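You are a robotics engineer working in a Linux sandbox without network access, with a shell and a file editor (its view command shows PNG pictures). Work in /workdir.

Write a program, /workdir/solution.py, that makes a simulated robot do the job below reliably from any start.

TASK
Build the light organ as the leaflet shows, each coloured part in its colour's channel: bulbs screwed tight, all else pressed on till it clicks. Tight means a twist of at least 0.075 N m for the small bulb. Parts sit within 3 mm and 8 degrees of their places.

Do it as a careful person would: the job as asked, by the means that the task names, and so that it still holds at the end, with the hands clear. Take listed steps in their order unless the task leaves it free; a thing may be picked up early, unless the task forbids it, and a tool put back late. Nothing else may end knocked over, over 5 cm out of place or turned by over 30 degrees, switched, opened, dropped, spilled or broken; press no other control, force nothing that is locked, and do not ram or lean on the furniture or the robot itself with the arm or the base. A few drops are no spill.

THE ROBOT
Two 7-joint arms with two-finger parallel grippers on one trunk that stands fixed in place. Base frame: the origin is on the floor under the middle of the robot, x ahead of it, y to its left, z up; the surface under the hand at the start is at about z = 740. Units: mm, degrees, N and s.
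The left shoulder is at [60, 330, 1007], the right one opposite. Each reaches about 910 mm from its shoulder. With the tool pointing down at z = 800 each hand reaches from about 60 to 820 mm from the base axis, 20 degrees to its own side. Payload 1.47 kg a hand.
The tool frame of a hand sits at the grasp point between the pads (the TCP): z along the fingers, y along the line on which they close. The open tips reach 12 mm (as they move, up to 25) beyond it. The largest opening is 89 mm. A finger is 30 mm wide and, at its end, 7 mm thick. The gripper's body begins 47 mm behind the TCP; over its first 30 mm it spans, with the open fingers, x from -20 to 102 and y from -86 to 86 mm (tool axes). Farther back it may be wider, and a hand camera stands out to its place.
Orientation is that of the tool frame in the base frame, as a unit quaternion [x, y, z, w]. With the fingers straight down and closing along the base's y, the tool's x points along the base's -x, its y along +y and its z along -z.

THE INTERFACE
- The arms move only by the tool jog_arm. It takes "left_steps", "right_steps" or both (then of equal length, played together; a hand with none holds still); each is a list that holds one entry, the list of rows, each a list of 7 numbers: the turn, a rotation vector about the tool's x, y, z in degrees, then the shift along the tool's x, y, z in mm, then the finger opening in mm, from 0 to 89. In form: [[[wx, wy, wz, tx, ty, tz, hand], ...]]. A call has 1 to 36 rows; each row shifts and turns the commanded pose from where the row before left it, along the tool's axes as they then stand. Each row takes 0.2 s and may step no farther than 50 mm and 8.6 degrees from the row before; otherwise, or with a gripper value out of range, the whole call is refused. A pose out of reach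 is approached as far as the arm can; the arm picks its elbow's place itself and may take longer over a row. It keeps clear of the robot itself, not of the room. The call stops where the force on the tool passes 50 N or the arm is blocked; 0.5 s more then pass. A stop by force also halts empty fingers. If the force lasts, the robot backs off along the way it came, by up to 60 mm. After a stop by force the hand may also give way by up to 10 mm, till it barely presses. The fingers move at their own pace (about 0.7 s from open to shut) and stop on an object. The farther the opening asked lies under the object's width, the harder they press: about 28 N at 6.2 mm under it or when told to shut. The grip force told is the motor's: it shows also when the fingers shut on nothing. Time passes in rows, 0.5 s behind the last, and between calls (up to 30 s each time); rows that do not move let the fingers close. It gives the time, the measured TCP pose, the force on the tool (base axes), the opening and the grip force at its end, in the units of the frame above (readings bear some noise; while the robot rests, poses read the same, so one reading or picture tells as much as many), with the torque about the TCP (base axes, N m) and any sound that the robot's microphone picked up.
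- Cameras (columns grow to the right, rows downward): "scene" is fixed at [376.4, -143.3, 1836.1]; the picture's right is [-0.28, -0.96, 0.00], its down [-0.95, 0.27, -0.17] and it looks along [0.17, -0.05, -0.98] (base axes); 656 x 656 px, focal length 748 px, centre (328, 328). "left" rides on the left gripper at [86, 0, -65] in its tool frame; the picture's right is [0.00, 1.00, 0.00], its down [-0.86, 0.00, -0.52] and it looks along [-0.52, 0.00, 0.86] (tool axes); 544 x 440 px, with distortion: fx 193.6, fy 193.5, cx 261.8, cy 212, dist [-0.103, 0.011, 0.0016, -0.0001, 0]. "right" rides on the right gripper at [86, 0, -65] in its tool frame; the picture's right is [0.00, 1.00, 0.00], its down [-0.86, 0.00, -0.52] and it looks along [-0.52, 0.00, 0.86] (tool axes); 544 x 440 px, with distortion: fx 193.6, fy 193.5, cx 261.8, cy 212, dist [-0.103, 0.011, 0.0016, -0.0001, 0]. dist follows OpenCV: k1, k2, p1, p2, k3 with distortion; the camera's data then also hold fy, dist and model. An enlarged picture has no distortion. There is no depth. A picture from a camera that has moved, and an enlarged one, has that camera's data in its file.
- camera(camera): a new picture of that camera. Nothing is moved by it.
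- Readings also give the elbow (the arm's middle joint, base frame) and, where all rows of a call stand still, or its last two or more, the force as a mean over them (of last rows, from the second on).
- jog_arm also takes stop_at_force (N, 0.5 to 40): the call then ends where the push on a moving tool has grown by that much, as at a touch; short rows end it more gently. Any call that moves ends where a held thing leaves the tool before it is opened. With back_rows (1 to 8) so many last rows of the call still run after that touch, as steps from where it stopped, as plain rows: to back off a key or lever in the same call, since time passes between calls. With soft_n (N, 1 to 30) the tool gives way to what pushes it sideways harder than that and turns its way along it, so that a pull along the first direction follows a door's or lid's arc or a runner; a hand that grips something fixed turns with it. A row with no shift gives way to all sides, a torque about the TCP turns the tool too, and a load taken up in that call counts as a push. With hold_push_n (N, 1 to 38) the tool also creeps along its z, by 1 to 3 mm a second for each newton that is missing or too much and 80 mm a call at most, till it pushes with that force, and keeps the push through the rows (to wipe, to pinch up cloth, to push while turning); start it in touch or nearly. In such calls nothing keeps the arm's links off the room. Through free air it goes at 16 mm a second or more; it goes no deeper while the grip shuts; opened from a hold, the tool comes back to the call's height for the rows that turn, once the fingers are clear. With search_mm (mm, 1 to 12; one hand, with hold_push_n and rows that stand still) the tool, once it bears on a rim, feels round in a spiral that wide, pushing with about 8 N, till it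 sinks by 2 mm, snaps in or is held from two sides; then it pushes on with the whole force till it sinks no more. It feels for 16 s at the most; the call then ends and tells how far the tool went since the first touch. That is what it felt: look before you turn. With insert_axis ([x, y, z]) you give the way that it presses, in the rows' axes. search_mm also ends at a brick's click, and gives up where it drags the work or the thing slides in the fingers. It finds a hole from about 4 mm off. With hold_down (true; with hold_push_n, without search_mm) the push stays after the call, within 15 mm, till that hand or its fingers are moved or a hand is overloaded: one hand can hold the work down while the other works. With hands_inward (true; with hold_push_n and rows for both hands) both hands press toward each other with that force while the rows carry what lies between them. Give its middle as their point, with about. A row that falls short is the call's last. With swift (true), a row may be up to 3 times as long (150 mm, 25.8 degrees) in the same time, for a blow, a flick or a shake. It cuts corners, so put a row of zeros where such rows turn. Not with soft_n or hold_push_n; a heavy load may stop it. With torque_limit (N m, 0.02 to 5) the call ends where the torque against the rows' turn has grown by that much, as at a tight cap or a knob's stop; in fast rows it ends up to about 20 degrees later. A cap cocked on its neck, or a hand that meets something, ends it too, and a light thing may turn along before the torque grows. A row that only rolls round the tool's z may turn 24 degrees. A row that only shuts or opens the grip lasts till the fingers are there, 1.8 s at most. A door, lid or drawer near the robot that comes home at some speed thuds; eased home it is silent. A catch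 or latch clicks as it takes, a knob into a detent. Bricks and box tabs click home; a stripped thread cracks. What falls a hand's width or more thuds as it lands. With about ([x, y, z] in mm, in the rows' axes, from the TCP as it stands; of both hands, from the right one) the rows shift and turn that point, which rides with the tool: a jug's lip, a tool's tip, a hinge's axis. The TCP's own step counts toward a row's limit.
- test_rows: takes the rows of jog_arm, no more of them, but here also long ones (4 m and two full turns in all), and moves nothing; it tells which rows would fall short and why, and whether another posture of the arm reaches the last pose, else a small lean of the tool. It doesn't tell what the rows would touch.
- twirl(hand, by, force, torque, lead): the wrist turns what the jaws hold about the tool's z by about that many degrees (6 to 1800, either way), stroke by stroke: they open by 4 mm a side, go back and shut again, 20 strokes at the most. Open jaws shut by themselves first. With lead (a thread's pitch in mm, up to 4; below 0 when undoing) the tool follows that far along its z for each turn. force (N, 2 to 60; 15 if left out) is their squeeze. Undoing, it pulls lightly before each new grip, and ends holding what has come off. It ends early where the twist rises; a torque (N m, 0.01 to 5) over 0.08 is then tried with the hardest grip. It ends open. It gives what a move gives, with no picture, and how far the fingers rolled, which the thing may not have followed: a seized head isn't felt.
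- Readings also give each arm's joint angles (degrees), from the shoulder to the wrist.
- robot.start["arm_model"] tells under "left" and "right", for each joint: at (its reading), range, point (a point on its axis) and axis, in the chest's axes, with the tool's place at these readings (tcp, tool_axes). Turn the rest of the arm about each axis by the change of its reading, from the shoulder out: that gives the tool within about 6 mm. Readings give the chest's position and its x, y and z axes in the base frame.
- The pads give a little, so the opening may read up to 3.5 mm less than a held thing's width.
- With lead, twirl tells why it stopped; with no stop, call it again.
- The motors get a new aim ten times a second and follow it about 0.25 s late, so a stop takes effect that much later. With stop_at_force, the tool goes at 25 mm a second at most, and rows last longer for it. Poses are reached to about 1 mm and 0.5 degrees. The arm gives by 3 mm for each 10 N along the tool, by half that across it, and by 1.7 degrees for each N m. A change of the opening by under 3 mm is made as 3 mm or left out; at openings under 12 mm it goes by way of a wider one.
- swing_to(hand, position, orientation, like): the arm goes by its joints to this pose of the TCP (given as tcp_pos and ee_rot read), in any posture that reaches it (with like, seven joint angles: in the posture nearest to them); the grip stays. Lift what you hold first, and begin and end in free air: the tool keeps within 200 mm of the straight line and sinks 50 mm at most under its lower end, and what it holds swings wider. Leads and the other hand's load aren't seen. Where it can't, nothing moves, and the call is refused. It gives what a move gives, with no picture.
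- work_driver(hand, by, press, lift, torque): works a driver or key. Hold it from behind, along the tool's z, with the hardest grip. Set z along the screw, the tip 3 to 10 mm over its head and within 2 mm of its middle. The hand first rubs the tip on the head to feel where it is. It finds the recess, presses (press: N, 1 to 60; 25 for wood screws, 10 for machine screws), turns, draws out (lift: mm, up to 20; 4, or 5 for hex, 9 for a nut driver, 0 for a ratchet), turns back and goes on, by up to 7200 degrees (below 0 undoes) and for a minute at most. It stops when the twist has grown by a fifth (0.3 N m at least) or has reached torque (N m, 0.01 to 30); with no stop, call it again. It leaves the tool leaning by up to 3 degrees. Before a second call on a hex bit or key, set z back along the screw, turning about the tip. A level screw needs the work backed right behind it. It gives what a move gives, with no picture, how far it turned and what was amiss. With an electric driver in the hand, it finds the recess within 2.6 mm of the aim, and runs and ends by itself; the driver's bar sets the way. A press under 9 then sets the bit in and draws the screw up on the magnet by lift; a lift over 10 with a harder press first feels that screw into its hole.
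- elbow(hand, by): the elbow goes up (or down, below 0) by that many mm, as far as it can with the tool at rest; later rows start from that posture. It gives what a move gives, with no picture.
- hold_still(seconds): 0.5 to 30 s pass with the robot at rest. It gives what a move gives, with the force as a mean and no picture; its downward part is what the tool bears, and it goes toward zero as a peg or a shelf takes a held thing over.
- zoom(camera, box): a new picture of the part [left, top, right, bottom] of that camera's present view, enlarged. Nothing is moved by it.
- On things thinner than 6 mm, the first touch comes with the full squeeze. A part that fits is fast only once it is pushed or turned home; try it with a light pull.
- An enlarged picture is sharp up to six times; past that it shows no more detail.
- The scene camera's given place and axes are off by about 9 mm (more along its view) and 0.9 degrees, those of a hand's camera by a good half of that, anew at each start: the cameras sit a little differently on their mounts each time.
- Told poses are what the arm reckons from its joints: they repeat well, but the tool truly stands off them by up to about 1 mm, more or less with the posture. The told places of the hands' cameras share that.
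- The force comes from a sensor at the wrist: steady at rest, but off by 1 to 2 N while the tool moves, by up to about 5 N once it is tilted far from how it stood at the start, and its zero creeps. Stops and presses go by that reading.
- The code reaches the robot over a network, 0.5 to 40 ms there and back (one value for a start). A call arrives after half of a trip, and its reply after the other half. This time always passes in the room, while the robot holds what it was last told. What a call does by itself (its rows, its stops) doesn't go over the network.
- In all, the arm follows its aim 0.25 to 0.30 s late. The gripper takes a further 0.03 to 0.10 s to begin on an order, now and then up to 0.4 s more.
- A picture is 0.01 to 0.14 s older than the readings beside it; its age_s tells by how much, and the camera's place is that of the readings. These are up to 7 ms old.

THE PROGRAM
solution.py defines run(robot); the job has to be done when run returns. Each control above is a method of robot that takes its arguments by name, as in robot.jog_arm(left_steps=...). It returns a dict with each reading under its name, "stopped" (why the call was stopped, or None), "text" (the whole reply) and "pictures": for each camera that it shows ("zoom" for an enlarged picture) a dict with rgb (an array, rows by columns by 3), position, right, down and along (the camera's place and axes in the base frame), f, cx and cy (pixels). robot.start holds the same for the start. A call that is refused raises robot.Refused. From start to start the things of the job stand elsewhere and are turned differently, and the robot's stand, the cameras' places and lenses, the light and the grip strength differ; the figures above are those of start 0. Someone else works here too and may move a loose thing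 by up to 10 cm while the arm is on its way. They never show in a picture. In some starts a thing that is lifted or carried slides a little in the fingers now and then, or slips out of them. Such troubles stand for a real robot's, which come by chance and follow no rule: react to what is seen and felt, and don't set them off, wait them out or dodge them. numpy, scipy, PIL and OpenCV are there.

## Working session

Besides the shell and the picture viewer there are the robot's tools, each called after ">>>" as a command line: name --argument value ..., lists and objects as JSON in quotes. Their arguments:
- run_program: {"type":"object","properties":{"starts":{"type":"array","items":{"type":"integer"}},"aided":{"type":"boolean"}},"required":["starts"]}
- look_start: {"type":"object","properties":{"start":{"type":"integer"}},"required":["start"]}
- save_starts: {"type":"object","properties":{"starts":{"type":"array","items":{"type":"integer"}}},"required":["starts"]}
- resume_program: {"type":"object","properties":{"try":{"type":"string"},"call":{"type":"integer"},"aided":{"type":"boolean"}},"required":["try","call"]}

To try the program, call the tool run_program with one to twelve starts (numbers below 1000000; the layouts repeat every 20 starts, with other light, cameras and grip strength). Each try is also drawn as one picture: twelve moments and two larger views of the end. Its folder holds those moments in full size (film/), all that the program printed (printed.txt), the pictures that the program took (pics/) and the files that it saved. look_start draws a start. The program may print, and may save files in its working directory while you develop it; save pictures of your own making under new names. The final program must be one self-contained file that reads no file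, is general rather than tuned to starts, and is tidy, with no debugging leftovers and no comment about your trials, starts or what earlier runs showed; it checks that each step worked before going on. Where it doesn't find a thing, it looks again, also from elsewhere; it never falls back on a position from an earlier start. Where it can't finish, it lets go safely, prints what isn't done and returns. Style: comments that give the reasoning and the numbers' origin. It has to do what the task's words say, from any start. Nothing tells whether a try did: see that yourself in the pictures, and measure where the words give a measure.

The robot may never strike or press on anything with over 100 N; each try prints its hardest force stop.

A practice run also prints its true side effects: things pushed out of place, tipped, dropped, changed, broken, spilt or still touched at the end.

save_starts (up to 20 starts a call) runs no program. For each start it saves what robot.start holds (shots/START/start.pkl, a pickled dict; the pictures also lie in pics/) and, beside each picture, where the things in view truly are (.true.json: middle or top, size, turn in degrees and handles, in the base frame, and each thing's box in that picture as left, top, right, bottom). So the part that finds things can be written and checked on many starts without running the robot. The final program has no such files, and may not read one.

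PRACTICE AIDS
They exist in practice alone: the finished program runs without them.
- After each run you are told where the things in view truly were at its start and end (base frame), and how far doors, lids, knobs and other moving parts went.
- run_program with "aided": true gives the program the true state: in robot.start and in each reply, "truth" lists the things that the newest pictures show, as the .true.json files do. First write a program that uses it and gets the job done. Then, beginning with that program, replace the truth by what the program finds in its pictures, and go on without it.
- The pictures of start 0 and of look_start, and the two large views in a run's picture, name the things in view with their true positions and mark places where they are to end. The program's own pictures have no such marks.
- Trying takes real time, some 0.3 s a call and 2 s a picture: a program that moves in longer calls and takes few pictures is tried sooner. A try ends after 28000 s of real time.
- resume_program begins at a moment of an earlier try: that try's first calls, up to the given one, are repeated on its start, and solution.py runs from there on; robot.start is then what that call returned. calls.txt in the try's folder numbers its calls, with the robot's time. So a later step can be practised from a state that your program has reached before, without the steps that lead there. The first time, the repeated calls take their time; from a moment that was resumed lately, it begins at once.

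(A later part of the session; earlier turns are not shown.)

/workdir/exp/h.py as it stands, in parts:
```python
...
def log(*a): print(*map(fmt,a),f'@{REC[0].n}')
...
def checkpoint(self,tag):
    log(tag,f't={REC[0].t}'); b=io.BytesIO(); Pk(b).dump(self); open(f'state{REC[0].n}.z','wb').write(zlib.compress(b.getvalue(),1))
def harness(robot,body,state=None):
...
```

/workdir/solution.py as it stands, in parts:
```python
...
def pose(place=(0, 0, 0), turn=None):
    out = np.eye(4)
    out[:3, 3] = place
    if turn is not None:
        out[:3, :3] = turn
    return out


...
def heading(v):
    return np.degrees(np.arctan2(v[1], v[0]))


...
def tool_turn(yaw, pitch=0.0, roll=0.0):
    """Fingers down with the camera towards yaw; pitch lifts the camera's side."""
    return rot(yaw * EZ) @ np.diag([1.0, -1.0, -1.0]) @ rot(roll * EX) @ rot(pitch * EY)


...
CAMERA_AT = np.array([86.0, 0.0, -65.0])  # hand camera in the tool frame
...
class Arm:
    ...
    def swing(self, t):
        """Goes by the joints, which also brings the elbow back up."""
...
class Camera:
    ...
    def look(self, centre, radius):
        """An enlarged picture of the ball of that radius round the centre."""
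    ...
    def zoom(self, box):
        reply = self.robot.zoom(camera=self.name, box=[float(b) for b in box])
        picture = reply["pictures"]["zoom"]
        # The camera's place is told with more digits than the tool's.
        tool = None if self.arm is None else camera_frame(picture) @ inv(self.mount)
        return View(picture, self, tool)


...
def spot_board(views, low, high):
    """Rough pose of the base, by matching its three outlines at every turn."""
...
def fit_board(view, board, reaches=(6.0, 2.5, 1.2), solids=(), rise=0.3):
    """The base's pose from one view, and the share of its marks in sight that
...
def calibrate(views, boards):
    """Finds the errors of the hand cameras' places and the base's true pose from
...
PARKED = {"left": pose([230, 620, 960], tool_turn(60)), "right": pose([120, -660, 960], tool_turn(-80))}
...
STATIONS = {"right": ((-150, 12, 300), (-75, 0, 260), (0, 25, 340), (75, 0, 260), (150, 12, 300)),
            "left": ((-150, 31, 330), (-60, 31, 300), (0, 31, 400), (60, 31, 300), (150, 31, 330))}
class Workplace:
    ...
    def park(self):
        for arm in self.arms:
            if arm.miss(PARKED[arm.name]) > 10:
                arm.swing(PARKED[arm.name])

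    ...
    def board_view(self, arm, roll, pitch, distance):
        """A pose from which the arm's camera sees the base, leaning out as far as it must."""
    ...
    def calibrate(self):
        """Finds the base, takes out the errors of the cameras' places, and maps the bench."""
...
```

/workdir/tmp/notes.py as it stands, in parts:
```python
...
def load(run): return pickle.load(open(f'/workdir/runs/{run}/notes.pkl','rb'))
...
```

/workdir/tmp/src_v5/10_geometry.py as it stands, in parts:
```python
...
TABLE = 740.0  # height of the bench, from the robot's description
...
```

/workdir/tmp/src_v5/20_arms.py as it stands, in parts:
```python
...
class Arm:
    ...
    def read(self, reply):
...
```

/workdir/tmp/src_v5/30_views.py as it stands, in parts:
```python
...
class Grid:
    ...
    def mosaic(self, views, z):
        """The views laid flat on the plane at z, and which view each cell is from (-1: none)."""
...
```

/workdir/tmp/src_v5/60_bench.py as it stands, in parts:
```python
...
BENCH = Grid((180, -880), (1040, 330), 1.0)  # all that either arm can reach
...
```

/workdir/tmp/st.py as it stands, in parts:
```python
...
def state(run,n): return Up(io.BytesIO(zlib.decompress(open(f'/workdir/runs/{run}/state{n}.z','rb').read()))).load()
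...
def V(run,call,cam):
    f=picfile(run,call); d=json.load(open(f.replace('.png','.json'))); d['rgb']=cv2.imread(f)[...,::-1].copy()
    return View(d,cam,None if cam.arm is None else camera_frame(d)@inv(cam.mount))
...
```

```bash
cd /workdir && cat src/90_job*; cat exp/h.py exp/full.py; cat build.py
```

```text
# --------------------------------------------------------------------------
# Fitting the parts
# --------------------------------------------------------------------------

class Seat:
    """Where a kind of part goes, in the frame of the middle channel. The heights
    are those of the part's middle, felt with the arm: at home, in the seat's
    mouth before the click, and on the rim when it has missed by a little."""

    def __init__(self, x, y, home, mouth, rim):
        self.x, self.y, self.home, self.mouth, self.rim = x, y, home, mouth, rim


# In the order of the leaflet's steps.
SEATS = {FUSE: Seat(0, -24, 11.0, 15.8, 18.4), RELAY: Seat(-16, -56, 10.2, 11.8, 17.5),
         CAP: Seat(19, -54, 17.7, 19.3, 27.5), BULB: Seat(0, 48, 29.5, 36.3, 46.5),
         CARD: Seat(0, 5, 24.1, 30.0, 35.0), DOME: Seat(0, 48, 33.6, 34.2, 38.4)}

HELD_PUSH = 20.0  # parts begin to slide in the fingers at 25 N
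FULL_PUSH = 48.0  # push fits take up to 45 N, and a move stops at 50 N
TIGHT = 0.1  # N m; a third more than the task asks, for what the wrist feels besides
TRIES = 6  # for each part
THREAD = 2.7  # a bulb sinks by this much in a turn


class Job(Hands):
    def __init__(self, robot):
        super().__init__(robot)
        self.misses = []  # for each part so far: what its aim hangs on, and by how much it was off
        self.done = []  # pairs of a kind and a channel
        # The last two arise where a picture holds nothing that can be fitted.
        self.troubles = (Setback, robot.Refused, ValueError, cv2.error)

    def seat(self, kind, channel):
        seat = SEATS[kind]
        return self.board @ pose([seat.x + (channel - 1) * PITCH, seat.y, seat.home])

    def aim_terms(self, tool):
        """The aim is off by a millimetre or two: partly along the tool's x, from
        the gauging of the load, and partly along the bench, from the arm's sag."""
        return np.column_stack([tool[:2, 0] * (self.right.load.kind is not FUSE), np.eye(2)])

    def note_miss(self, channel):
        """The seat has drawn the load into place, which shows the error of the aim."""
        right = self.right
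        miss = apply(right.pose, right.load.centre) - self.seat(right.load.kind, channel)[:3, 3]
        self.misses.append(np.column_stack([self.aim_terms(right.pose), np.clip(miss[:2], -3, 3)]))

    def tool_at(self, channel, height):
        """The right hand's pose with its load's middle at that height over the seat."""
        right, load = self.right, self.right.load
        place = at_height(self.seat(load.kind, channel), self.board[2, 3] + height)
        turns = np.array([0.0, 180.0])
        if load.kind in (BULB, DOME):  # round; the fingers go between the neighbours
            turns += heading(self.board[:3, 0]) - heading((place @ inv(load.pose))[:3, 1])
        tool = min((place @ pose(turn=rot(turn * EZ)) @ inv(load.pose) for turn in turns),
                   key=lambda tool: abs(right.roll(tool)))
        rows = np.vstack([np.eye(3, 4) * 0.7] + self.misses)  # the first three keep the estimate modest
        error = np.linalg.lstsq(rows[:, :3], rows[:, 3], rcond=None)[0]
        return shifted(tool, np.r_[self.aim_terms(tool) @ error, 0])

    def load_height(self):
        return apply(self.right.pose, self.right.load.centre)[2] - self.board[2, 3]

    def approach(self, channel):
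        """Brings the load to just over its seat, looking at the base on the way."""
        right, kind = self.right, self.right.load.kind
        self.make_way(right)
        self.travel(right, self.tool_at(channel, SEATS[kind].rim + 60))
        if not self.look_at_board(self.seat(kind, channel)[:3, 3]):
            self.travel(right, self.tool_at(1, 180))
            self.find_board()
        if right.miss(self.tool_at(channel, SEATS[kind].rim + 60)) > 5:
            self.travel(right, self.tool_at(channel, SEATS[kind].rim + 60))
        if right.feel(self.tool_at(channel, SEATS[kind].rim + 15), 5):
            raise Setback("it met something over its seat")
        right.move(right.told)
        self.look_at_board(self.seat(kind, channel)[:3, 3])

    def touch_down(self, channel, aside=0.0):
        """Lowers the load onto its seat and presses lightly. Tells whether it is in the mouth."""
        right, seat = self.right, SEATS[self.right.load.kind]
        right.move(shifted(self.tool_at(channel, seat.rim + 4 + 4 * (right.load.kind is BULB)), aside), within=0.7)
        right.tare()
        where(self, 'over', channel)  #D
        right.feel(at_height(right.told, self.tool_at(channel, seat.mouth - 2.5)[2, 3]), 3, 2)
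        right.push(7, self.tool_at(channel, seat.home)[2, 3])
        where(self, 'light', channel)  #D
        return self.in_mouth()

    def pressed_end(self):
        """How far from the load's middle, along the base, the push on it acts."""
        right = self.right
        return (right.pressure_point(self.board[2, 3] + 12) - apply(right.pose, right.load.centre)) @ self.board[:3, 0]

    def in_mouth(self):
        seat = SEATS[self.right.load.kind]
        limit = min((seat.mouth + seat.rim) / 2, seat.mouth + 3)
        if self.right.load.kind is FUSE:  # the two heights lie close; on an end plate, that end bears the push
            limit += 0.5 if abs(self.pressed_end()) < 8 else -0.5
        return self.right.clicked or self.load_height() < limit

    def enter(self, channel):
        """Sets the load into the mouth of its seat; tells whether it went in."""
        right = self.right
        right.clicked = False
        if self.touch_down(channel):
            return True
        if right.load.kind is not FUSE:
            right.ease()
            right.jog([right.told] * 3, hold_push_n=10, search_mm=3.5)
            right.jog([right.told] * 3)
            where(self, 'search', channel)  #D
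            return self.in_mouth()
        # The clips lead a fuse in sideways, but it can land on an end plate. The
        # push then acts at that end, and it is set down again towards the other.
        along, aside = self.board[:3, 0], 0.0
        for _ in range(6):
            log('   end', self.pressed_end())  #D
            aside -= 0.7 * np.sign(self.pressed_end())
            right.ease()
            right.retreat(4 * EZ)
            if self.touch_down(channel, aside * along):
                return True
        return False

    def insert(self, channel):
        """Gets the load into its seat's mouth. If it has slid in the fingers on
        the way there, or does not go in, it is measured anew."""
        right = self.right
        fuse = right.load.kind is FUSE  # held by its ends, it is hidden from the left camera
        for _ in range(1 if fuse else 3):
            before = right.load if fuse else self.gauge()
            self.approach(channel)
            now = self.look_at_load(right, right)
            # Pale parts are hard to make out against the base; a slide of theirs shows at the touch.
            if min(now.score, before.score) < 0.6 or np.linalg.norm(now.centre - before.centre) < 2.5:
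                if self.enter(channel):
                    return
                right.ease()
                right.retreat(40 * EZ)
            log('  AGAIN')  #D
        raise Setback("it does not go into its seat")

    def let_go(self, channel):
        """Opens the fingers round the load in its seat. Gives the grip that held it."""
        right = self.right
        right.ease()
        where(self, f'held {right.clicked}', channel)  #D
        self.note_miss(channel)
        grip, right.load = Grip(right.pose, right.gap, 4), None
        right.fingers(grip.opening)
        return grip

    def press(self, part, force):
        """Presses on the part's top with the shut fingertips. Tells how far it then is from home."""
        right = self.right
        yaw = yaw_and_lean(right.told[:3, :3])[0]
        top = pose(np.r_[part.centre[:2], part.points[:, 2].max() + tip_reach(0)], tool_turn(yaw))
        right.fingers(0)
        right.move(shifted(top, 16 * EZ))
        right.tare()
        right.feel(shifted(top, -4 * EZ), 2, 2)
        before = right.pose[2, 3] - top[2, 3]  #D
        got = 0  #D
        if force and not right.clicked:
            got = right.push(force, top[2, 3] - 3)
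            if not right.clicked and got > force - 3:
                right.bear(force + 8)
        height = right.pose[2, 3] - top[2, 3]
        log('   press', before, '->', height, 'at', got, right.clicked)  #D
        right.ease()
        right.retreat(40 * EZ)
        return height

    def screw_in(self, part):
        """Turns the bulb that stands in its socket till it is tight. Tells whether it is."""
        right, tight = self.right, False
        for _ in range(4):
            reply = right.twirl(by=1800, force=20, torque=TIGHT, lead=THREAD)
            log('   twirl', reply.get("fingers rolled"), reply["stopped"], reply.get("heard"))  #D
            tight = "twist" in str(reply["stopped"])
            if tight:
                break
        right.retreat(45 * EZ)
        return abs(self.press(part, 0)) < 3 and tight

    def press_home(self, part):
        """Tells whether the part has clicked and stands at its proper height."""
        self.right.retreat(45 * EZ)
        return abs(self.press(part, FULL_PUSH)) < 3 and self.right.clicked

    def take_back(self, load, grip):
        """Takes a part that is not surely home by its top again and pulls lightly.
        If it is fast, it is left there; else it comes out in the fingers."""
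        right = self.right
        right.move(shifted(grip.tool, 30 * EZ), opening=grip.opening + 4)
        if right.feel(grip.tool, 4):
            right.retreat(EZ)
        if load.kind is BULB:
            right.twirl(by=-1500, force=30, lead=-THREAD)
        right.tare()
        right.fingers(0)
        if not grip.holds(right.gap):
            raise Setback("it has fallen out of its seat")
        right.load = load
        for _ in range(5):  # the weakest push fit holds 5 N; the arm gives 1 mm for 3 N
            right.jog([shifted(right.told, 0.7 * EZ)] * 3)
            log('   pull', right.force - right.free_force)  #D
            if (right.force - right.free_force)[2] < -2.5:
                right.ease()
                right.load = None
                right.fingers(grip.opening)
                right.retreat(45 * EZ)
                return
        right.retreat(45 * EZ)
        raise Setback("it did not go home")

    def fit(self, kind, channel):
        """Takes a part of that kind and fits it in the channel."""
        right = self.right
        part = self.candidate(kind, None if (kind, None) in KIT else COLOURS[channel])
        self.doubts.append(part.centre.copy())
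        self.take(part)
        self.doubts.pop()
        self.insert(channel)
        load, part = right.load, right.load.at(self.seat(kind, channel))
        if kind not in (FUSE, BULB):
            right.push(HELD_PUSH, self.tool_at(channel, SEATS[kind].home - 2)[2, 3])
        grip = self.let_go(channel)
        if not (self.screw_in(part) if kind is BULB else self.press_home(part)):
            log('  NOT HOME')  #D
            self.take_back(load, grip)
        note(self, "done", [self.cameras[right].look(part.centre, kind.radius + 15)], part)  #D
        self.fitted.append(part.at(inv(self.board) @ part.pose))
        self.done.append((kind, channel))
        self.failed.clear()

    def clear_hands(self):
        """Draws both hands back from whatever they touch, and lays down what they hold."""
        for arm in self.arms:
            load, arm.load, arm.told = arm.load, None, arm.pose
            arm.jog([arm.told] * 4)  # fingers that have lost their load go on closing
            if arm.gap > 3:
                arm.load = load
        for arm in self.arms[::-1]:
            if arm.load is None:
                arm.fingers(max(arm.opening, arm.gap + 8))
            arm.retreat(-50 * arm.told[:3, 2])
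        for arm in self.arms:
            if arm.load is not None:
                self.lay_down(arm)
            if arm.told[2, 3] < WAITING[arm.name][2, 3]:
                self.travel(arm, WAITING[arm.name])

    def recover(self):
        """After a setback: hands clear and empty, and a fresh look at the bench."""
        for _ in range(4):
            try:
                self.clear_hands()
                self.survey()
                return
            except self.troubles as why:
                print(f"While clearing the hands: {why}")
                log(traceback.format_exc() * (not isinstance(why, Setback)))  #D
        raise Setback("the hands do not get clear")

    def missing(self, kinds):
        return [seat for seat in product(kinds, range(3)) if seat not in self.done]

    def build(self):
        """Works through the leaflet. A step is begun only when the one before is complete."""
        for _ in range(3):
            try:
                if self.fixed is None:
                    self.calibrate()
            except self.troubles as why:
                print(f"While looking for the base: {why}")
                log(traceback.format_exc() * (not isinstance(why, Setback)))  #D
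        if self.fixed is None:
            raise Setback("the base was not found")
        for kind in SEATS:
            for channel, _ in product(range(3), range(TRIES)):
                if (kind, channel) not in self.done:
                    checkpoint(self, f'{kind.name} {channel}')  #D
                    try:
                        self.fit(kind, channel)
                    except self.troubles as why:
                        print(f"The {kind.name} of the {COLOURS[channel]} channel: {why}")
                        log('  SETBACK', traceback.format_exc() * (not isinstance(why, Setback)))  #D
                        self.recover()
            if self.missing([kind]):
                raise Setback(f"not every {kind.name} could be fitted")

    def finish(self):
        """Leaves the hands empty and clear. A load that finds no free place is
        lowered till it touches, and let go there."""
        for arm in self.arms:
            if arm.load is not None:
                arm.told = arm.pose
                arm.feel(at_height(arm.told, TABLE), 4)
                arm.fingers(arm.gap + 12)
                arm.retreat(-60 * arm.told[:3, 2])
        self.park()


def run(robot):
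    job = Job(robot)
    for step in (job.build, job.finish):
        try:
            step()
        except job.troubles as why:
            print(f"Stopped: {why}")
    missing = [f"the {kind.name} of the {COLOURS[channel]} channel" for kind, channel in job.missing(SEATS)]
    print("Not done: " + ", ".join(missing) if missing else "The light organ is built.")
import pickle,time,sys,traceback,re,zlib,io,os
class Rec:
    def __init__(s,robot): s.r=robot; s.start=robot.start; s.Refused=robot.Refused; s.n=0; s.truth=None; s.t=0; s.seen={}
    def __getattr__(s,n):
        def f(**k):
            r=getattr(s.r,n)(**k); s.n+=1; s.t=r.get('time',s.t)
            if 'truth' in r:
                s.truth=r['truth']
                for t in (s.truth['things'] if isinstance(s.truth,dict) else s.truth): s.seen[(t['name'],tuple(t['centre']))]=t
            st=r.get('stopped')
            if st and not any(x in st for x in ('as much as was asked','it sank and','twist at the wrist')): print(f"  [{s.n} {n} t={s.t}]",st[:200])
            if r.get('heard') and 'snap' not in str(r['heard']): print(f"  [{s.n} heard]",r['heard'])
            return r
        return f
NOTES=[]; REC=[None]
def fmt(x):
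    if isinstance(x,(float,np.floating)): return f'{x:.2f}'.rstrip('0').rstrip('.')
    if isinstance(x,np.ndarray): return '['+' '.join(f'{v:.1f}' for v in x.ravel())+']'
    return str(x)
def log(*a): print(*map(fmt,a),f'@{REC[0].n}')
def dev_draw(v,part,n=300,r=None):
    p=v.project(part.centre); k=(r or part.kind.radius*1.2+12)/v.mm_per_pixel(part.centre)
    u=np.linspace(-k,k,n); P=np.stack(np.meshgrid(u,u),-1)+p
    im=cv2.remap(v.rgb,P[...,0].astype(np.float32),P[...,1].astype(np.float32),cv2.INTER_CUBIC)*1.2
    for pts,_ in part.kind.pieces:
        pl,px,nn=outline(v,apply(part.pose,pts),part.kind.radius/8)
        for q in (px-p+k)/(2*k)*(n-1): cv2.circle(im,(int(round(q[0])),int(round(q[1]))),1,(255,0,255),-1)
    return im
def note(self,tag,views,part,r=None):
    for v in views:
        im=dev_draw(v,part,r=r); cv2.putText(im,f"{REC[0].n} {tag} {v.camera.name[0]} {part.score:.2f}",(2,14),0,0.5,(255,255,255))
        cv2.imwrite(f'n{REC[0].n:04d}.jpg',np.clip(im,0,255).astype(np.uint8)[...,::-1])
        NOTES.append(dict(tag=tag,n=REC[0].n,score=part.score,cam=v.camera.name,rgb=cv2.imencode('.jpg',np.clip(v.rgb,0,255).astype(np.uint8),[cv2.IMWRITE_JPEG_QUALITY,97,cv2.IMWRITE_JPEG_SAMPLING_FACTOR,0x111111])[1],frame=v.frame,f=v.f,middle=v.middle,tool=v.tool,kind=part.kind.name,colour=part.colour,pose=part.pose,
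            tools={a.name:(a.pose,a.gap) for a in self.arms},board=self.board,truth=REC[0].truth))
def where(self,tag,ch):
    R=self.right; p=inv(self.seat(R.load.kind,ch))@R.pose@R.load.pose
    log('  ',tag,p[:2,3],self.load_height(),R.force-R.free_force)
class Pk(pickle.Pickler):
    def persistent_id(s,o):
        if isinstance(o,Kind): return ('K',o.name)
        if isinstance(o,Rec): return ('R',)
        if isinstance(o,type) and globals().get(o.__name__) is o and o.__name__!='Rotation': return ('C',o.__name__)
class Up(pickle.Unpickler):
    def find_class(s,m,n):
        return getattr(REC[0],'Refused',RuntimeError) if n.endswith('Refused') else super().find_class(m,n)
    def persistent_load(s,p):
        return {k.name:k for k in SEATS}[p[1]] if p[0]=='K' else REC[0] if p[0]=='R' else globals()[p[1]]
def checkpoint(self,tag):
    log(tag,f't={REC[0].t}'); b=io.BytesIO(); Pk(b).dump(self); open(f'state{REC[0].n}.z','wb').write(zlib.compress(b.getvalue(),1))
def harness(robot,body,state=None):
    out=sys.stdout; sys.stdout=open('log.txt','w',1); np.set_printoptions(suppress=True,precision=2,linewidth=200)
    REC[0]=Rec(robot)
    try:
        if state:
            job=Up(io.BytesIO(zlib.decompress(open(state,'rb').read()))).load(); REC[0].n=int(re.findall(r'state(\d+)',state)[0])
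        else: job=Job(REC[0])
        body(job)
    except Exception: traceback.print_exc(file=sys.stdout)
    log('END',f't={REC[0].t}')
    pickle.dump(NOTES,open('notes.pkl','wb')); sys.stdout=out
plain_run=run
def run(robot):
    def body(job):
        for step in (job.build,job.finish):
            try: step()
            except job.troubles as why: print('Stopped',why); traceback.print_exc(file=sys.stdout)
        print('MISSING',[(k.name,c) for k,c in job.missing(SEATS)]); job.tiles()
    harness(robot,body)
import sys,glob
src=''.join(open(f).read() for f in sorted(glob.glob('/workdir/src/*.py')))
open('/workdir/tmp/core.py','w').write(src)
if sys.argv[1:]==['final']:
    src=''.join(l for l in src.splitlines(True) if not l.rstrip().endswith('#D'))
else:
    for x in sys.argv[1:]: src+='\n\n'+open(x).read()
open('/workdir/solution.py','w').write(src.rstrip()+'\n')
compile(src,'solution.py','exec')
```

```bash
cd /workdir && cat tmp/ed.py tmp/st.py tmp/mk.py tmp/t16.py tmp/t19.py tmp/nn.py; ls runs | tail -14; ls runs/019_start33 | head -20; ls runs/019_start33/pics | head; df -h . | tail -1; nproc; free -g | head -2
```

```text
def sub(f,a,b,n=1):
    f='/workdir/src/'+f; s=open(f).read(); assert s.count(a)>=1,(f,a); open(f,'w').write(s.replace(a,b,n))
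def between(f,a,b,new):
    f='/workdir/src/'+f; s=open(f).read(); i=s.index(a); j=s.index(b,i) if b else len(s); open(f,'w').write(s[:i]+new+s[j:])
import sys; sys.path.insert(0,'/workdir/tmp')
exec(open('/workdir/tmp/core.py').read()); exec(open('/workdir/exp/h.py').read())
np.set_printoptions(suppress=True,precision=2,linewidth=200)
class Dummy: n=0;t=0
REC[0]=Dummy()
def state(run,n): return Up(io.BytesIO(zlib.decompress(open(f'/workdir/runs/{run}/state{n}.z','rb').read()))).load()
def showmap(job,c,r=120,fn='/workdir/tmp/b.png'):
    h=job.heights(); col,row=BENCH.cells(np.array(c)).astype(int)
    im=np.clip(h*4,0,255).astype(np.uint8)[max(0,row-r):row+r,max(0,col-r):col+r][::-1,::-1]
    cv2.imwrite(fn,cv2.resize(im,None,fx=2,fy=2,interpolation=cv2.INTER_NEAREST))
import json,glob
def picfile(run,call):
    z=[int(l.split()[0]) for l in open(f'/workdir/runs/{run}/calls.txt') if l.split() and l.split()[-1]=='zoom']
    fs=sorted(glob.glob(f'/workdir/runs/{run}/pics/*_zoom.png'),key=lambda f:int(f.split('/')[-1].split('_')[0]))
    return fs[z.index(call)]
def V(run,call,cam):
    f=picfile(run,call); d=json.load(open(f.replace('.png','.json'))); d['rgb']=cv2.imread(f)[...,::-1].copy()
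    return View(d,cam,None if cam.arm is None else camera_frame(d)@inv(cam.mount))
def row(ims,fn='/workdir/tmp/a.png',w=600):
    ims=[cv2.resize(np.clip(im,0,255).astype(np.uint8),(w,int(w*im.shape[0]/im.shape[1])),interpolation=cv2.INTER_AREA) for im in ims]; h=max(i.shape[0] for i in ims)
    cv2.imwrite(fn,np.hstack([np.pad(i,((0,h-i.shape[0]),(0,0),(0,0))) for i in ims])[...,::-1])
exec(open('/workdir/tmp/st.py').read())
class Cam: error=np.eye(4); name='x'
def NV(n):
    v=View.__new__(View); v.camera=Cam; v.told=n['frame']; v.f=n['f']; v.middle=n['middle']; v.tool=n['tool']
    v.rgb=cv2.imdecode(n['rgb'],1).astype(np.float32); v.smooth=cv2.GaussianBlur(v.rgb,(0,0),0.8); v.size=np.array(v.rgb.shape[1::-1]); return v
K={k.name:k for k in SEATS}
if __name__=='__main__':
  R=[]
  steps=np.linspace(-.38,.38,40)
  for f in sorted(glob.glob('/workdir/runs/01[567]_start*/notes.pkl')):
    for n in pickle.load(open(f,'rb')):
        if n['tag']!='look' or n['kind'] not in('relay','fader cap') or n['score']<0.55: continue
        view=NV(n); part=Part(K[n['kind']],n['colour'],n['pose'])
        for k in range(3):
            normal,u,v=(np.roll(part.pose[:3,:3]*part.kind.size,-k,axis=1)).T
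            for side in (-1,1):
                middle=part.centre+side*normal/2
                px=view.project(middle+steps[:,None,None]*u+steps[:,None]*v)
                if angle_between(side*normal,view.frame[:3,3]-middle)<74 and view.shows(px).all():
                    rgb=sample(view.smooth,px); lo,hi=np.percentile(rgb.min(-1),[40,96])
                    g=np.pad(rgb.min(-1),12,'edge'); th=cv2.morphologyEx(g,cv2.MORPH_TOPHAT,np.ones((13,13)))[12:-12,12:-12]
                    R.append(((hi-lo)/(rgb.mean()+15),np.percentile(th,95)/(rgb.mean()+15),rgb,n['kind'],f.split('/')[3],n['n']))
  pickle.dump(R,open('/workdir/tmp/marks.pkl','wb'))
  b=[0,.05,.1,.15,.2,.25,.3,.35,.4,.45,.5,.6,.7,.8,1,3]
  print(np.histogram([r[0] for r in R],b)[0]); print(np.histogram([r[1] for r in R],b)[0])
  S=sorted([r for r in R if 0.17<r[1]<0.6 or 0.3<r[0]<0.5],key=lambda r:r[1]); S=S[::max(1,len(S)//64)][:72]
  ims=[]
  for r in S:
    im=cv2.resize(np.clip(r[2]*1.3,0,255).astype(np.uint8),(90,90)); cv2.putText(im,f'{r[0]:.2f} {r[1]:.2f}',(1,12),0,.42,(255,0,255)); ims.append(im)
  ims+=[ims[0]*0]*(-len(ims)%12)
  cv2.imwrite('/workdir/tmp/a.png',np.vstack([np.hstack(ims[i:i+12]) for i in range(0,len(ims),12)])[...,::-1])
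exec(open('/workdir/tmp/st.py').read())
for run in sys.argv[1:]:
    n=min(int(re.findall(r'state(\d+)',f)[0]) for f in glob.glob(f'/workdir/runs/{run}/state*.z'))
    job=state(run,n); tiles=[V(run,c,job.scene) for c in range(n-9,n)]
    print(run,end=' '); job.take_stock(tiles)
    print('   ',[(k.name,c,sum(p.kind is k and p.colour==c and p.likeness>.7 for p in job.loose)) for k,c in KIT if sum(p.kind is k and p.colour==c and p.likeness>.7 for p in job.loose)!=(1 if c else 3)])
exec(open('/workdir/tmp/st.py').read())
ims=[]
for run in sys.argv[1:]:
    n=min(int(re.findall(r'state(\d+)',f)[0]) for f in glob.glob(f'/workdir/runs/{run}/state*.z'))
    job=state(run,n); tiles=[V(run,k,job.scene) for k in range(n-9,n)]
    rgb,source=BENCH.mosaic(tiles,TABLE+10)
    for p in job.loose: cv2.circle(rgb,tuple(BENCH.cells(p.centre).astype(int)),int(p.kind.radius)+6,(255,0,255),2)
    ims.append(rgb[::-1,::-1][150:,100:1100]); print(run,job.scene.gain,job.scene.error[:3,3],rotvec(job.scene.error[:3,:3]))
ims=[cv2.resize(np.clip(im,0,255).astype(np.uint8),None,fx=.75,fy=.75,interpolation=cv2.INTER_AREA) for im in ims]
cv2.imwrite('/workdir/tmp/a.png',np.vstack([np.hstack(ims[i:i+2]) for i in range(0,len(ims),2)])[...,::-1])
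# usage: nn.py RUN call call ... -> montage of notes
import sys,cv2,numpy as np,glob
a=sys.argv[1:]; ims=[]; run=None
for x in a:
    if 'start' in x: run=x; continue
    if '-' in x:
        lo,hi=map(int,x.split('-')); fs=[f for f in sorted(glob.glob(f'/workdir/runs/{run}/n*.jpg')) if lo<=int(f[-8:-4])<=hi]
    else: fs=[f'/workdir/runs/{run}/n{int(x):04d}.jpg']
    ims+=[cv2.imread(f) for f in fs]
w=220; per=6; ims=[cv2.resize(i,(w,w),interpolation=cv2.INTER_AREA) for i in ims]
if len(ims)>per: ims+=[np.zeros((w,w,3),np.uint8)]*(-len(ims)%per)
cv2.imwrite('/workdir/tmp/a.png',np.vstack([np.hstack(ims[i:i+per]) for i in range(0,len(ims),per)]))
018_start30
018_start31
019_start32
019_start33
019_start34
019_start35
019_start36
019_start37
019_start38
019_start39
019_start45
019_start46
019_start47
019_start51
calls.txt
film
film.png
log.txt
n0046.jpg
n0056.jpg
n0079.jpg
n0083.jpg
n0096.jpg
n0108.jpg
n0143.jpg
n0145.jpg
n0155.jpg
n0181.jpg
n0189.jpg
n0191.jpg
n0194.jpg
n0203.jpg
n0211.jpg
n0212.jpg
000_left.json
000_left.png
000_right.json
000_right.png
000_scene.json
000_scene.png
004_zoom.json
004_zoom.png
005_zoom.json
005_zoom.png
/dev/vda        252G   43G   39G  53% /
2
               total        used        free      shared  buff/cache   available
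Mem:               3           0           3           0           0           3
```

```bash
cd /workdir && cat > tmp/ranges.py <<'E'
import json,glob,numpy as np,collections
R=collections.defaultdict(list)
for s in list(range(1000,1100)):
    for f in glob.glob(f'shots/{s}/pics/*scene*.true.json'):
        d=json.load(open(f)); 
        th=d['things'] if isinstance(d,dict) else d
        for t in th:
            c=t.get('centre') or t.get('top')
            R[t['name']].append(list(c)+list(t.get('size',[0,0,0]))[:3])
for k,v in sorted(R.items()):
    v=np.array(v); print(f'{k:40s}',len(v),v.min(0).round(),v.max(0).round())
E
python3 tmp/ranges.py; ls shots/1000/pics
```

```text
blue fader cap                           1 [ 682. -597.  747.   14.   20.   15.] [ 682. -597.  747.   14.   20.   15.]
blue filter card                         100 [ 332. -666.  745.   44.   12.   42.] [ 781. -108.  745.   44.   12.   42.]
cartridge fuse                           299 [ 336. -384.  745.   38.   10.   10.] [776. 115. 751.  38.  10.  10.]
lamp relay                               300 [ 341. -361.  748.   19.   16.   20.] [835.  91. 748.  19.  16.  20.]
light organ base                         100 [ 373. -340.  761.  224.  164.   42.] [ 628. -211.  761.  224.  164.   42.]
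red fader cap                            100 [ 300. -595.  747.   14.   20.   15.] [ 871. -250.  747.   14.   20.   15.]
red filter card                          100 [ 332. -686.  745.   44.   12.   42.] [ 760. -147.  745.   44.   12.   42.]
red lamp dome                            100 [ 392. -618.  765.   50.   50.   67.] [ 819. -242.  773.   50.   50.   67.]
small bulb                               200 [ 311. -371.  753.   26.   26.   54.] [798. 106. 753.  26.  26.  54.]
yellow fader cap                         100 [ 343. -657.  747.   14.   20.   15.] [ 775. -179.  747.   14.   20.   15.]
yellow filter card                       100 [ 331. -728.  745.   44.   12.   42.] [ 775. -119.  748.   44.   12.   42.]
yellow lamp dome                         100 [ 456. -614.  765.   50.   50.   67.] [ 813. -219.  765.   50.   50.   67.]
000_left.json
000_left.png
000_left.true.json
000_right.json
000_right.png
000_right.true.json
000_scene.json
000_scene.png
000_scene.true.json
```

```bash
cd /workdir && python3 build.py exp/h.py exp/full.py && for r in 33 37 46 47; do echo $r; awk '{print $1,$NF}' runs/019_start$r/calls.txt | awk '{a[NR]=$2; n[NR]=$1} END{c=0; for(i=1;i<NR;i++){ if(a[i]=="swing_to"&&a[i+1]=="zoom"){ if(last!=i-2 && last!=i-3){ if(c>=8)print start,c; c=0; start=n[i]} c++; last=i}} if(c>=8)print start,c}'; done; head -5 runs/019_start33/calls.txt; grep -n "cannot swing" runs/019*/log.txt runs/018*/log.txt | cut -c1-400
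```

```text
33
13 11
249 17
319 17
565 8
601 17
896 17
1066 8
1102 17
37
13 11
472 17
534 17
596 8
632 17
46
13 9
385 17
801 17
47
13 11
785 17
845 17
1 3.4 s swing_to
2 6.8 s swing_to
3 6.9 s zoom
4 7.0 s zoom
5 7.0 s zoom
runs/019_start33/log.txt:115:The fader cap of the yellow channel: the right arm cannot swing there: it found no way there; nothing moved
runs/019_start33/log.txt:209:The filter card of the yellow channel: the right arm cannot swing there: it found no way there; nothing moved
runs/019_start37/log.txt:119:The fader cap of the yellow channel: the right arm cannot swing there: it found no way there; nothing moved
runs/018_start31/log.txt:106:The fader cap of the yellow channel: the left arm cannot swing there: it found no way there; nothing moved
```

```bash
cd /workdir && sed -n 245,290p runs/019_start33/calls.txt | tr '\n' ';'; echo; sed -n 100,118p runs/019_start33/log.txt | cut -c1-250; sed -n 200,210p runs/019_start33/log.txt | cut -c1-250; sed -n 110,122p runs/019_start37/log.txt | cut -c1-250; ls runs/019_start33/state*
```

```text
245 373.9 s jog_arm;246 374.0 s zoom;247 379.6 s swing_to;248 381.9 s swing_to;249 385.2 s swing_to;250 385.2 s zoom;251 388.5 s swing_to;252 390.7 s swing_to;253 390.8 s zoom;254 393.1 s swing_to;255 396.5 s swing_to;256 396.6 s zoom;257 397.9 s swing_to;258 397.9 s zoom;259 399.7 s swing_to;260 399.7 s zoom;261 402.5 s swing_to;262 402.5 s zoom;263 404.1 s swing_to;264 404.1 s zoom;265 405.8 s swing_to;266 405.8 s zoom;267 408.6 s swing_to;268 408.6 s zoom;269 410.5 s swing_to;270 410.5 s zoom;271 412.1 s swing_to;272 412.1 s zoom;273 414.7 s swing_to;274 418.1 s swing_to;275 418.1 s zoom;276 419.3 s swing_to;277 419.4 s zoom;278 421.1 s swing_to;279 421.1 s zoom;280 423.8 s swing_to;281 423.8 s zoom;282 425.3 s swing_to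;283 425.3 s zoom;284 426.9 s swing_to;285 426.9 s zoom;286 430.1 s swing_to;287 442.5 s jog_arm;288 442.5 s zoom;289 449.6 s jog_arm;290 449.7 s zoom;
  board 0.95 [0.6 -0.1 -0.0] 0.03 @512
  board 0.84 [-0.3 0.0 0.0] -0.03 @515
  load r by r 0.91 [0.9 0.0 1.3] [-0.0 -0.0 0.0] @516
   over [1.1 -0.2] 31.4 [0.0 0.0 0.0] @518
   light [1.0 0.7] 20 [-0.7 0.1 7.7] @521
   held True [1.0 0.4] 18.9 [-0.8 0.3 3.1] @527
   press -0.09 -> -0.09 at 0 True @532
fader cap 1 t=839.7 @534
  candidates 540,199:0.71 751,-237:0.40 540,143:0.34 540,87:0.16 599,83:0.12 @534
  aside 0.55 0.42 [-0.0 -0.0 1.0] 0.6 [1.8 2.7 5.3] @540
  fetch left 0 skew 0 play 5 clash 0 @541
The fader cap of the yellow channel: the fingers closed to 24.8 mm instead of 18
  SETBACK  @545
  survey 1 [0.5 -0.2 -0.0] @564
fader cap 1 t=878.2 @564
The fader cap of the yellow channel: the right arm cannot swing there: it found no way there; nothing moved
  SETBACK  @582
  survey 1 [0.0 0.0 -0.0] @600
fader cap 1 t=920.7 @600
  load r by r 0.83 [0.2 0.2 0.4] [0.2 -0.7 0.4] @1024
  board 1 [0.8 -0.1 -0.0] -0.35 @1027
  board 0.91 [0.2 -0.0 0.0] 0.01 @1031
  load r by r 0.84 [0.4 0.3 0.6] [0.0 -0.1 0.5] @1032
   over [1.0 0.8] 39.13 [0.0 0.0 0.0] @1035
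   light [0.8 0.6] 30.53 [0.9 0.2 5.9] @1038
   held False [0.8 0.8] 28.03 [-0.1 -0.1 2.4] @1046
   press 4.41 -> -0.49 at 21.3 True @1058
filter card 1 t=1860.6 @1063
The filter card of the yellow channel: the right arm cannot swing there: it found no way there; nothing moved
  SETBACK  @1083
  SETBACK  @514
  survey 0.86 [1.2 0.1 -0.0] @533
fader cap 1 t=830.0 @533
  candidates 541,192:0.55 370,-179:0.40 541,136:0.33 599,140:-0.01 @571
  aside 0.56 0.42 [-0.0 -0.0 1.0] False False @576
The fader cap of the yellow channel: it is not where it was
  SETBACK  @576
  survey 0.85 [0.0 0.0 0.0] @595
fader cap 1 t=910.7 @595
The fader cap of the yellow channel: the right arm cannot swing there: it found no way there; nothing moved
  SETBACK  @613
  survey 0.85 [0.0 0.0 0.0] @631
fader cap 1 t=957.1 @631
runs/019_start33/state1063.z
runs/019_start33/state1101.z
runs/019_start33/state1208.z
runs/019_start33/state1280.z
runs/019_start33/state1353.z
runs/019_start33/state1429.z
runs/019_start33/state143.z
runs/019_start33/state181.z
runs/019_start33/state246.z
runs/019_start33/state318.z
runs/019_start33/state426.z
runs/019_start33/state44.z
runs/019_start33/state497.z
runs/019_start33/state534.z
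runs/019_start33/state564.z
runs/019_start33/state600.z
runs/019_start33/state683.z
runs/019_start33/state725.z
runs/019_start33/state784.z
runs/019_start33/state79.z
runs/019_start33/state841.z
runs/019_start33/state865.z
runs/019_start33/state895.z
runs/019_start33/state989.z
```

```bash
cd /workdir && sed -n 565,584p runs/019_start33/calls.txt | tr '\n' ';'; echo; cat > tmp/t30.py <<'E'
exec(open('/workdir/tmp/st.py').read())
run='019_start33'; job=state(run,246)
R=[250,253,256,258,260,262,264,266,268,270,272]; L=[275,277,279,281,283,285]
views=[V(run,c,job.cameras[job.right]) for c in R[2:]]+[V(run,c,job.cameras[job.left]) for c in L]
rgb,source=BENCH.mosaic(views,TABLE+10)
print(views[0].f,views[0].size)
cv2.imwrite('/workdir/tmp/a.png',np.clip(rgb,0,255).astype(np.uint8)[::-1,::-1,::-1])
E
python3 tmp/t30.py
```

```text
565 885.3 s swing_to;566 885.4 s zoom;567 888.0 s swing_to;568 890.2 s swing_to;569 890.3 s zoom;570 892.7 s swing_to;571 896.0 s swing_to;572 896.0 s zoom;573 898.2 s swing_to;574 898.2 s zoom;575 899.5 s swing_to;576 899.5 s zoom;577 902.7 s swing_to;578 902.8 s zoom;579 905.1 s swing_to;580 905.1 s zoom;581 907.5 s swing_to;582 907.6 s zoom;583 909.0 s jog_arm;584 911.2 s jog_arm;
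349.3 [544 442]
```

View /workdir/tmp/a.png

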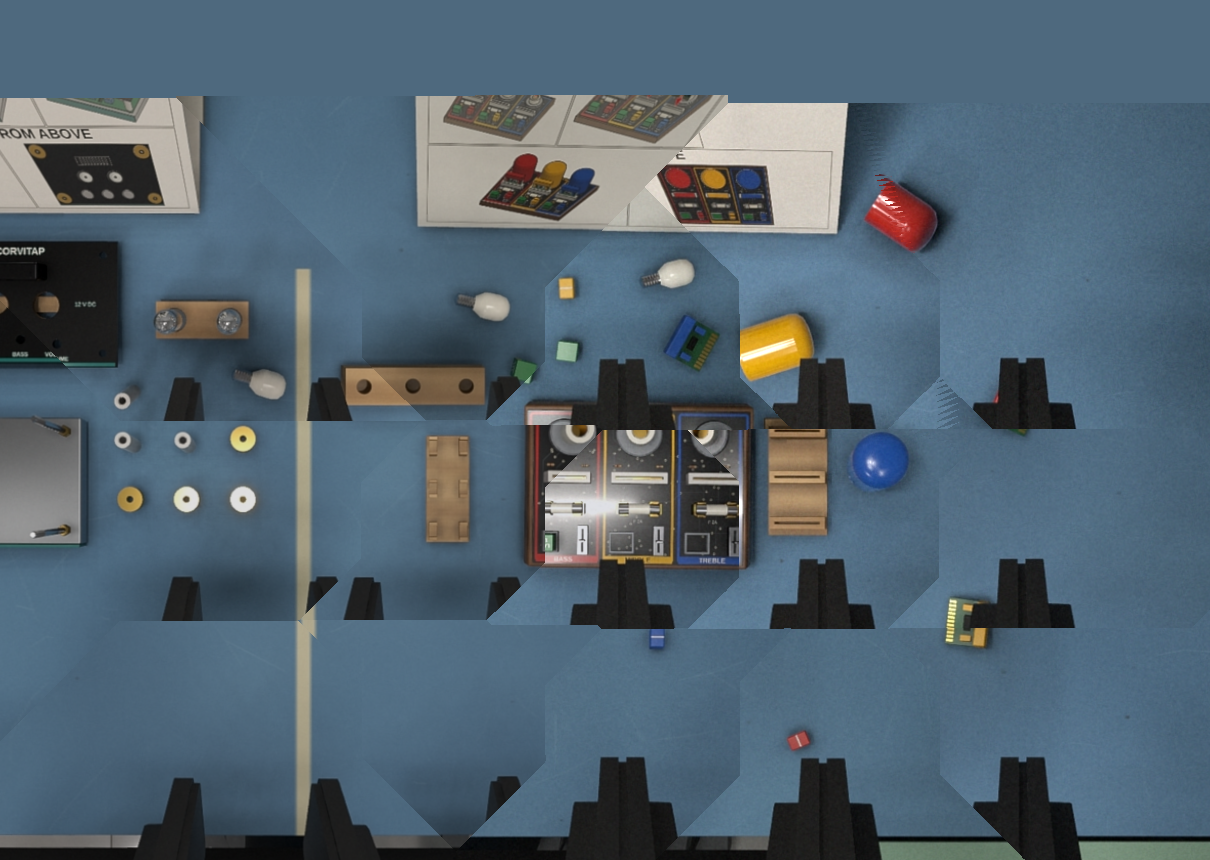

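```bash
cd /workdir && cp -r src tmp/src_v5b && cat > exp/collect.py <<'E'
ROWS=((310,14),(470,14),(620,14),(700,31))
def sweep_views(self,shift):
    self.park(); views=[]
    for arm, columns in ((self.right, (-700, -500, -300)), (self.left, (100, -100))):
        camera=self.cameras[arm]; f,cx,cy=camera.lens.values()
        for k,y in enumerate(columns):
            for x,pitch in ROWS[::(-1)**k]:
                turn=tool_turn(0,pitch)
                try: arm.swing(pose(np.array([x,y,TABLE+380])+shift-turn@CAMERA_AT,turn))
                except Setback as why: log('skip',x,y,why); continue
                views.append(camera.zoom([cx-0.55*f,cy-0.75*f,cx+0.55*f,cy+0.09*f])); views[-1].call=REC[0].n
        arm.swing(PARKED[arm.name])
    return views
def run(robot):
    def body(self):
        t0=time.time()
        first=sweep_views(self,np.zeros(3)); log('sweep',time.time()-t0)
        self.board = spot_board(first, (250, -650), (800, 150)); log('spot',self.board[:3,3],heading(self.board[:3,0]))
        views, boards = [], []
        for arm in self.arms[::-1]:
            for station in STATIONS[arm.name]:
                t = self.board_view(arm, *station)
                if t is None: continue
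                arm.swing(t)
                view = self.cameras[arm].look(self.board[:3, 3], 130)
                if not views:
                    self.board = spot_board([view], self.board[:2, 3] - 50, self.board[:2, 3] + 50)
                board, share = fit_board(view, self.board, (14, 6, 2.5, 1.2), rise=10)
                log('  cal', arm.name, station[0], share)
                if share > 0.4: views.append(view); boards.append(board)
            arm.swing(PARKED[arm.name])
        self.board = calibrate(views, boards); log('board',self.board[:3,3],heading(self.board[:3,0]))
        second=sweep_views(self,np.array([-60,80,0]))
        self.calls=[[(v.call,v.camera.name) for v in s] for s in (first,second)]
        checkpoint(self,'end')
    harness(robot,body)
E
cp solution.py tmp/solution_v5_dev.py; python3 build.py exp/h.py exp/collect.py
```

```text
(no output)
```

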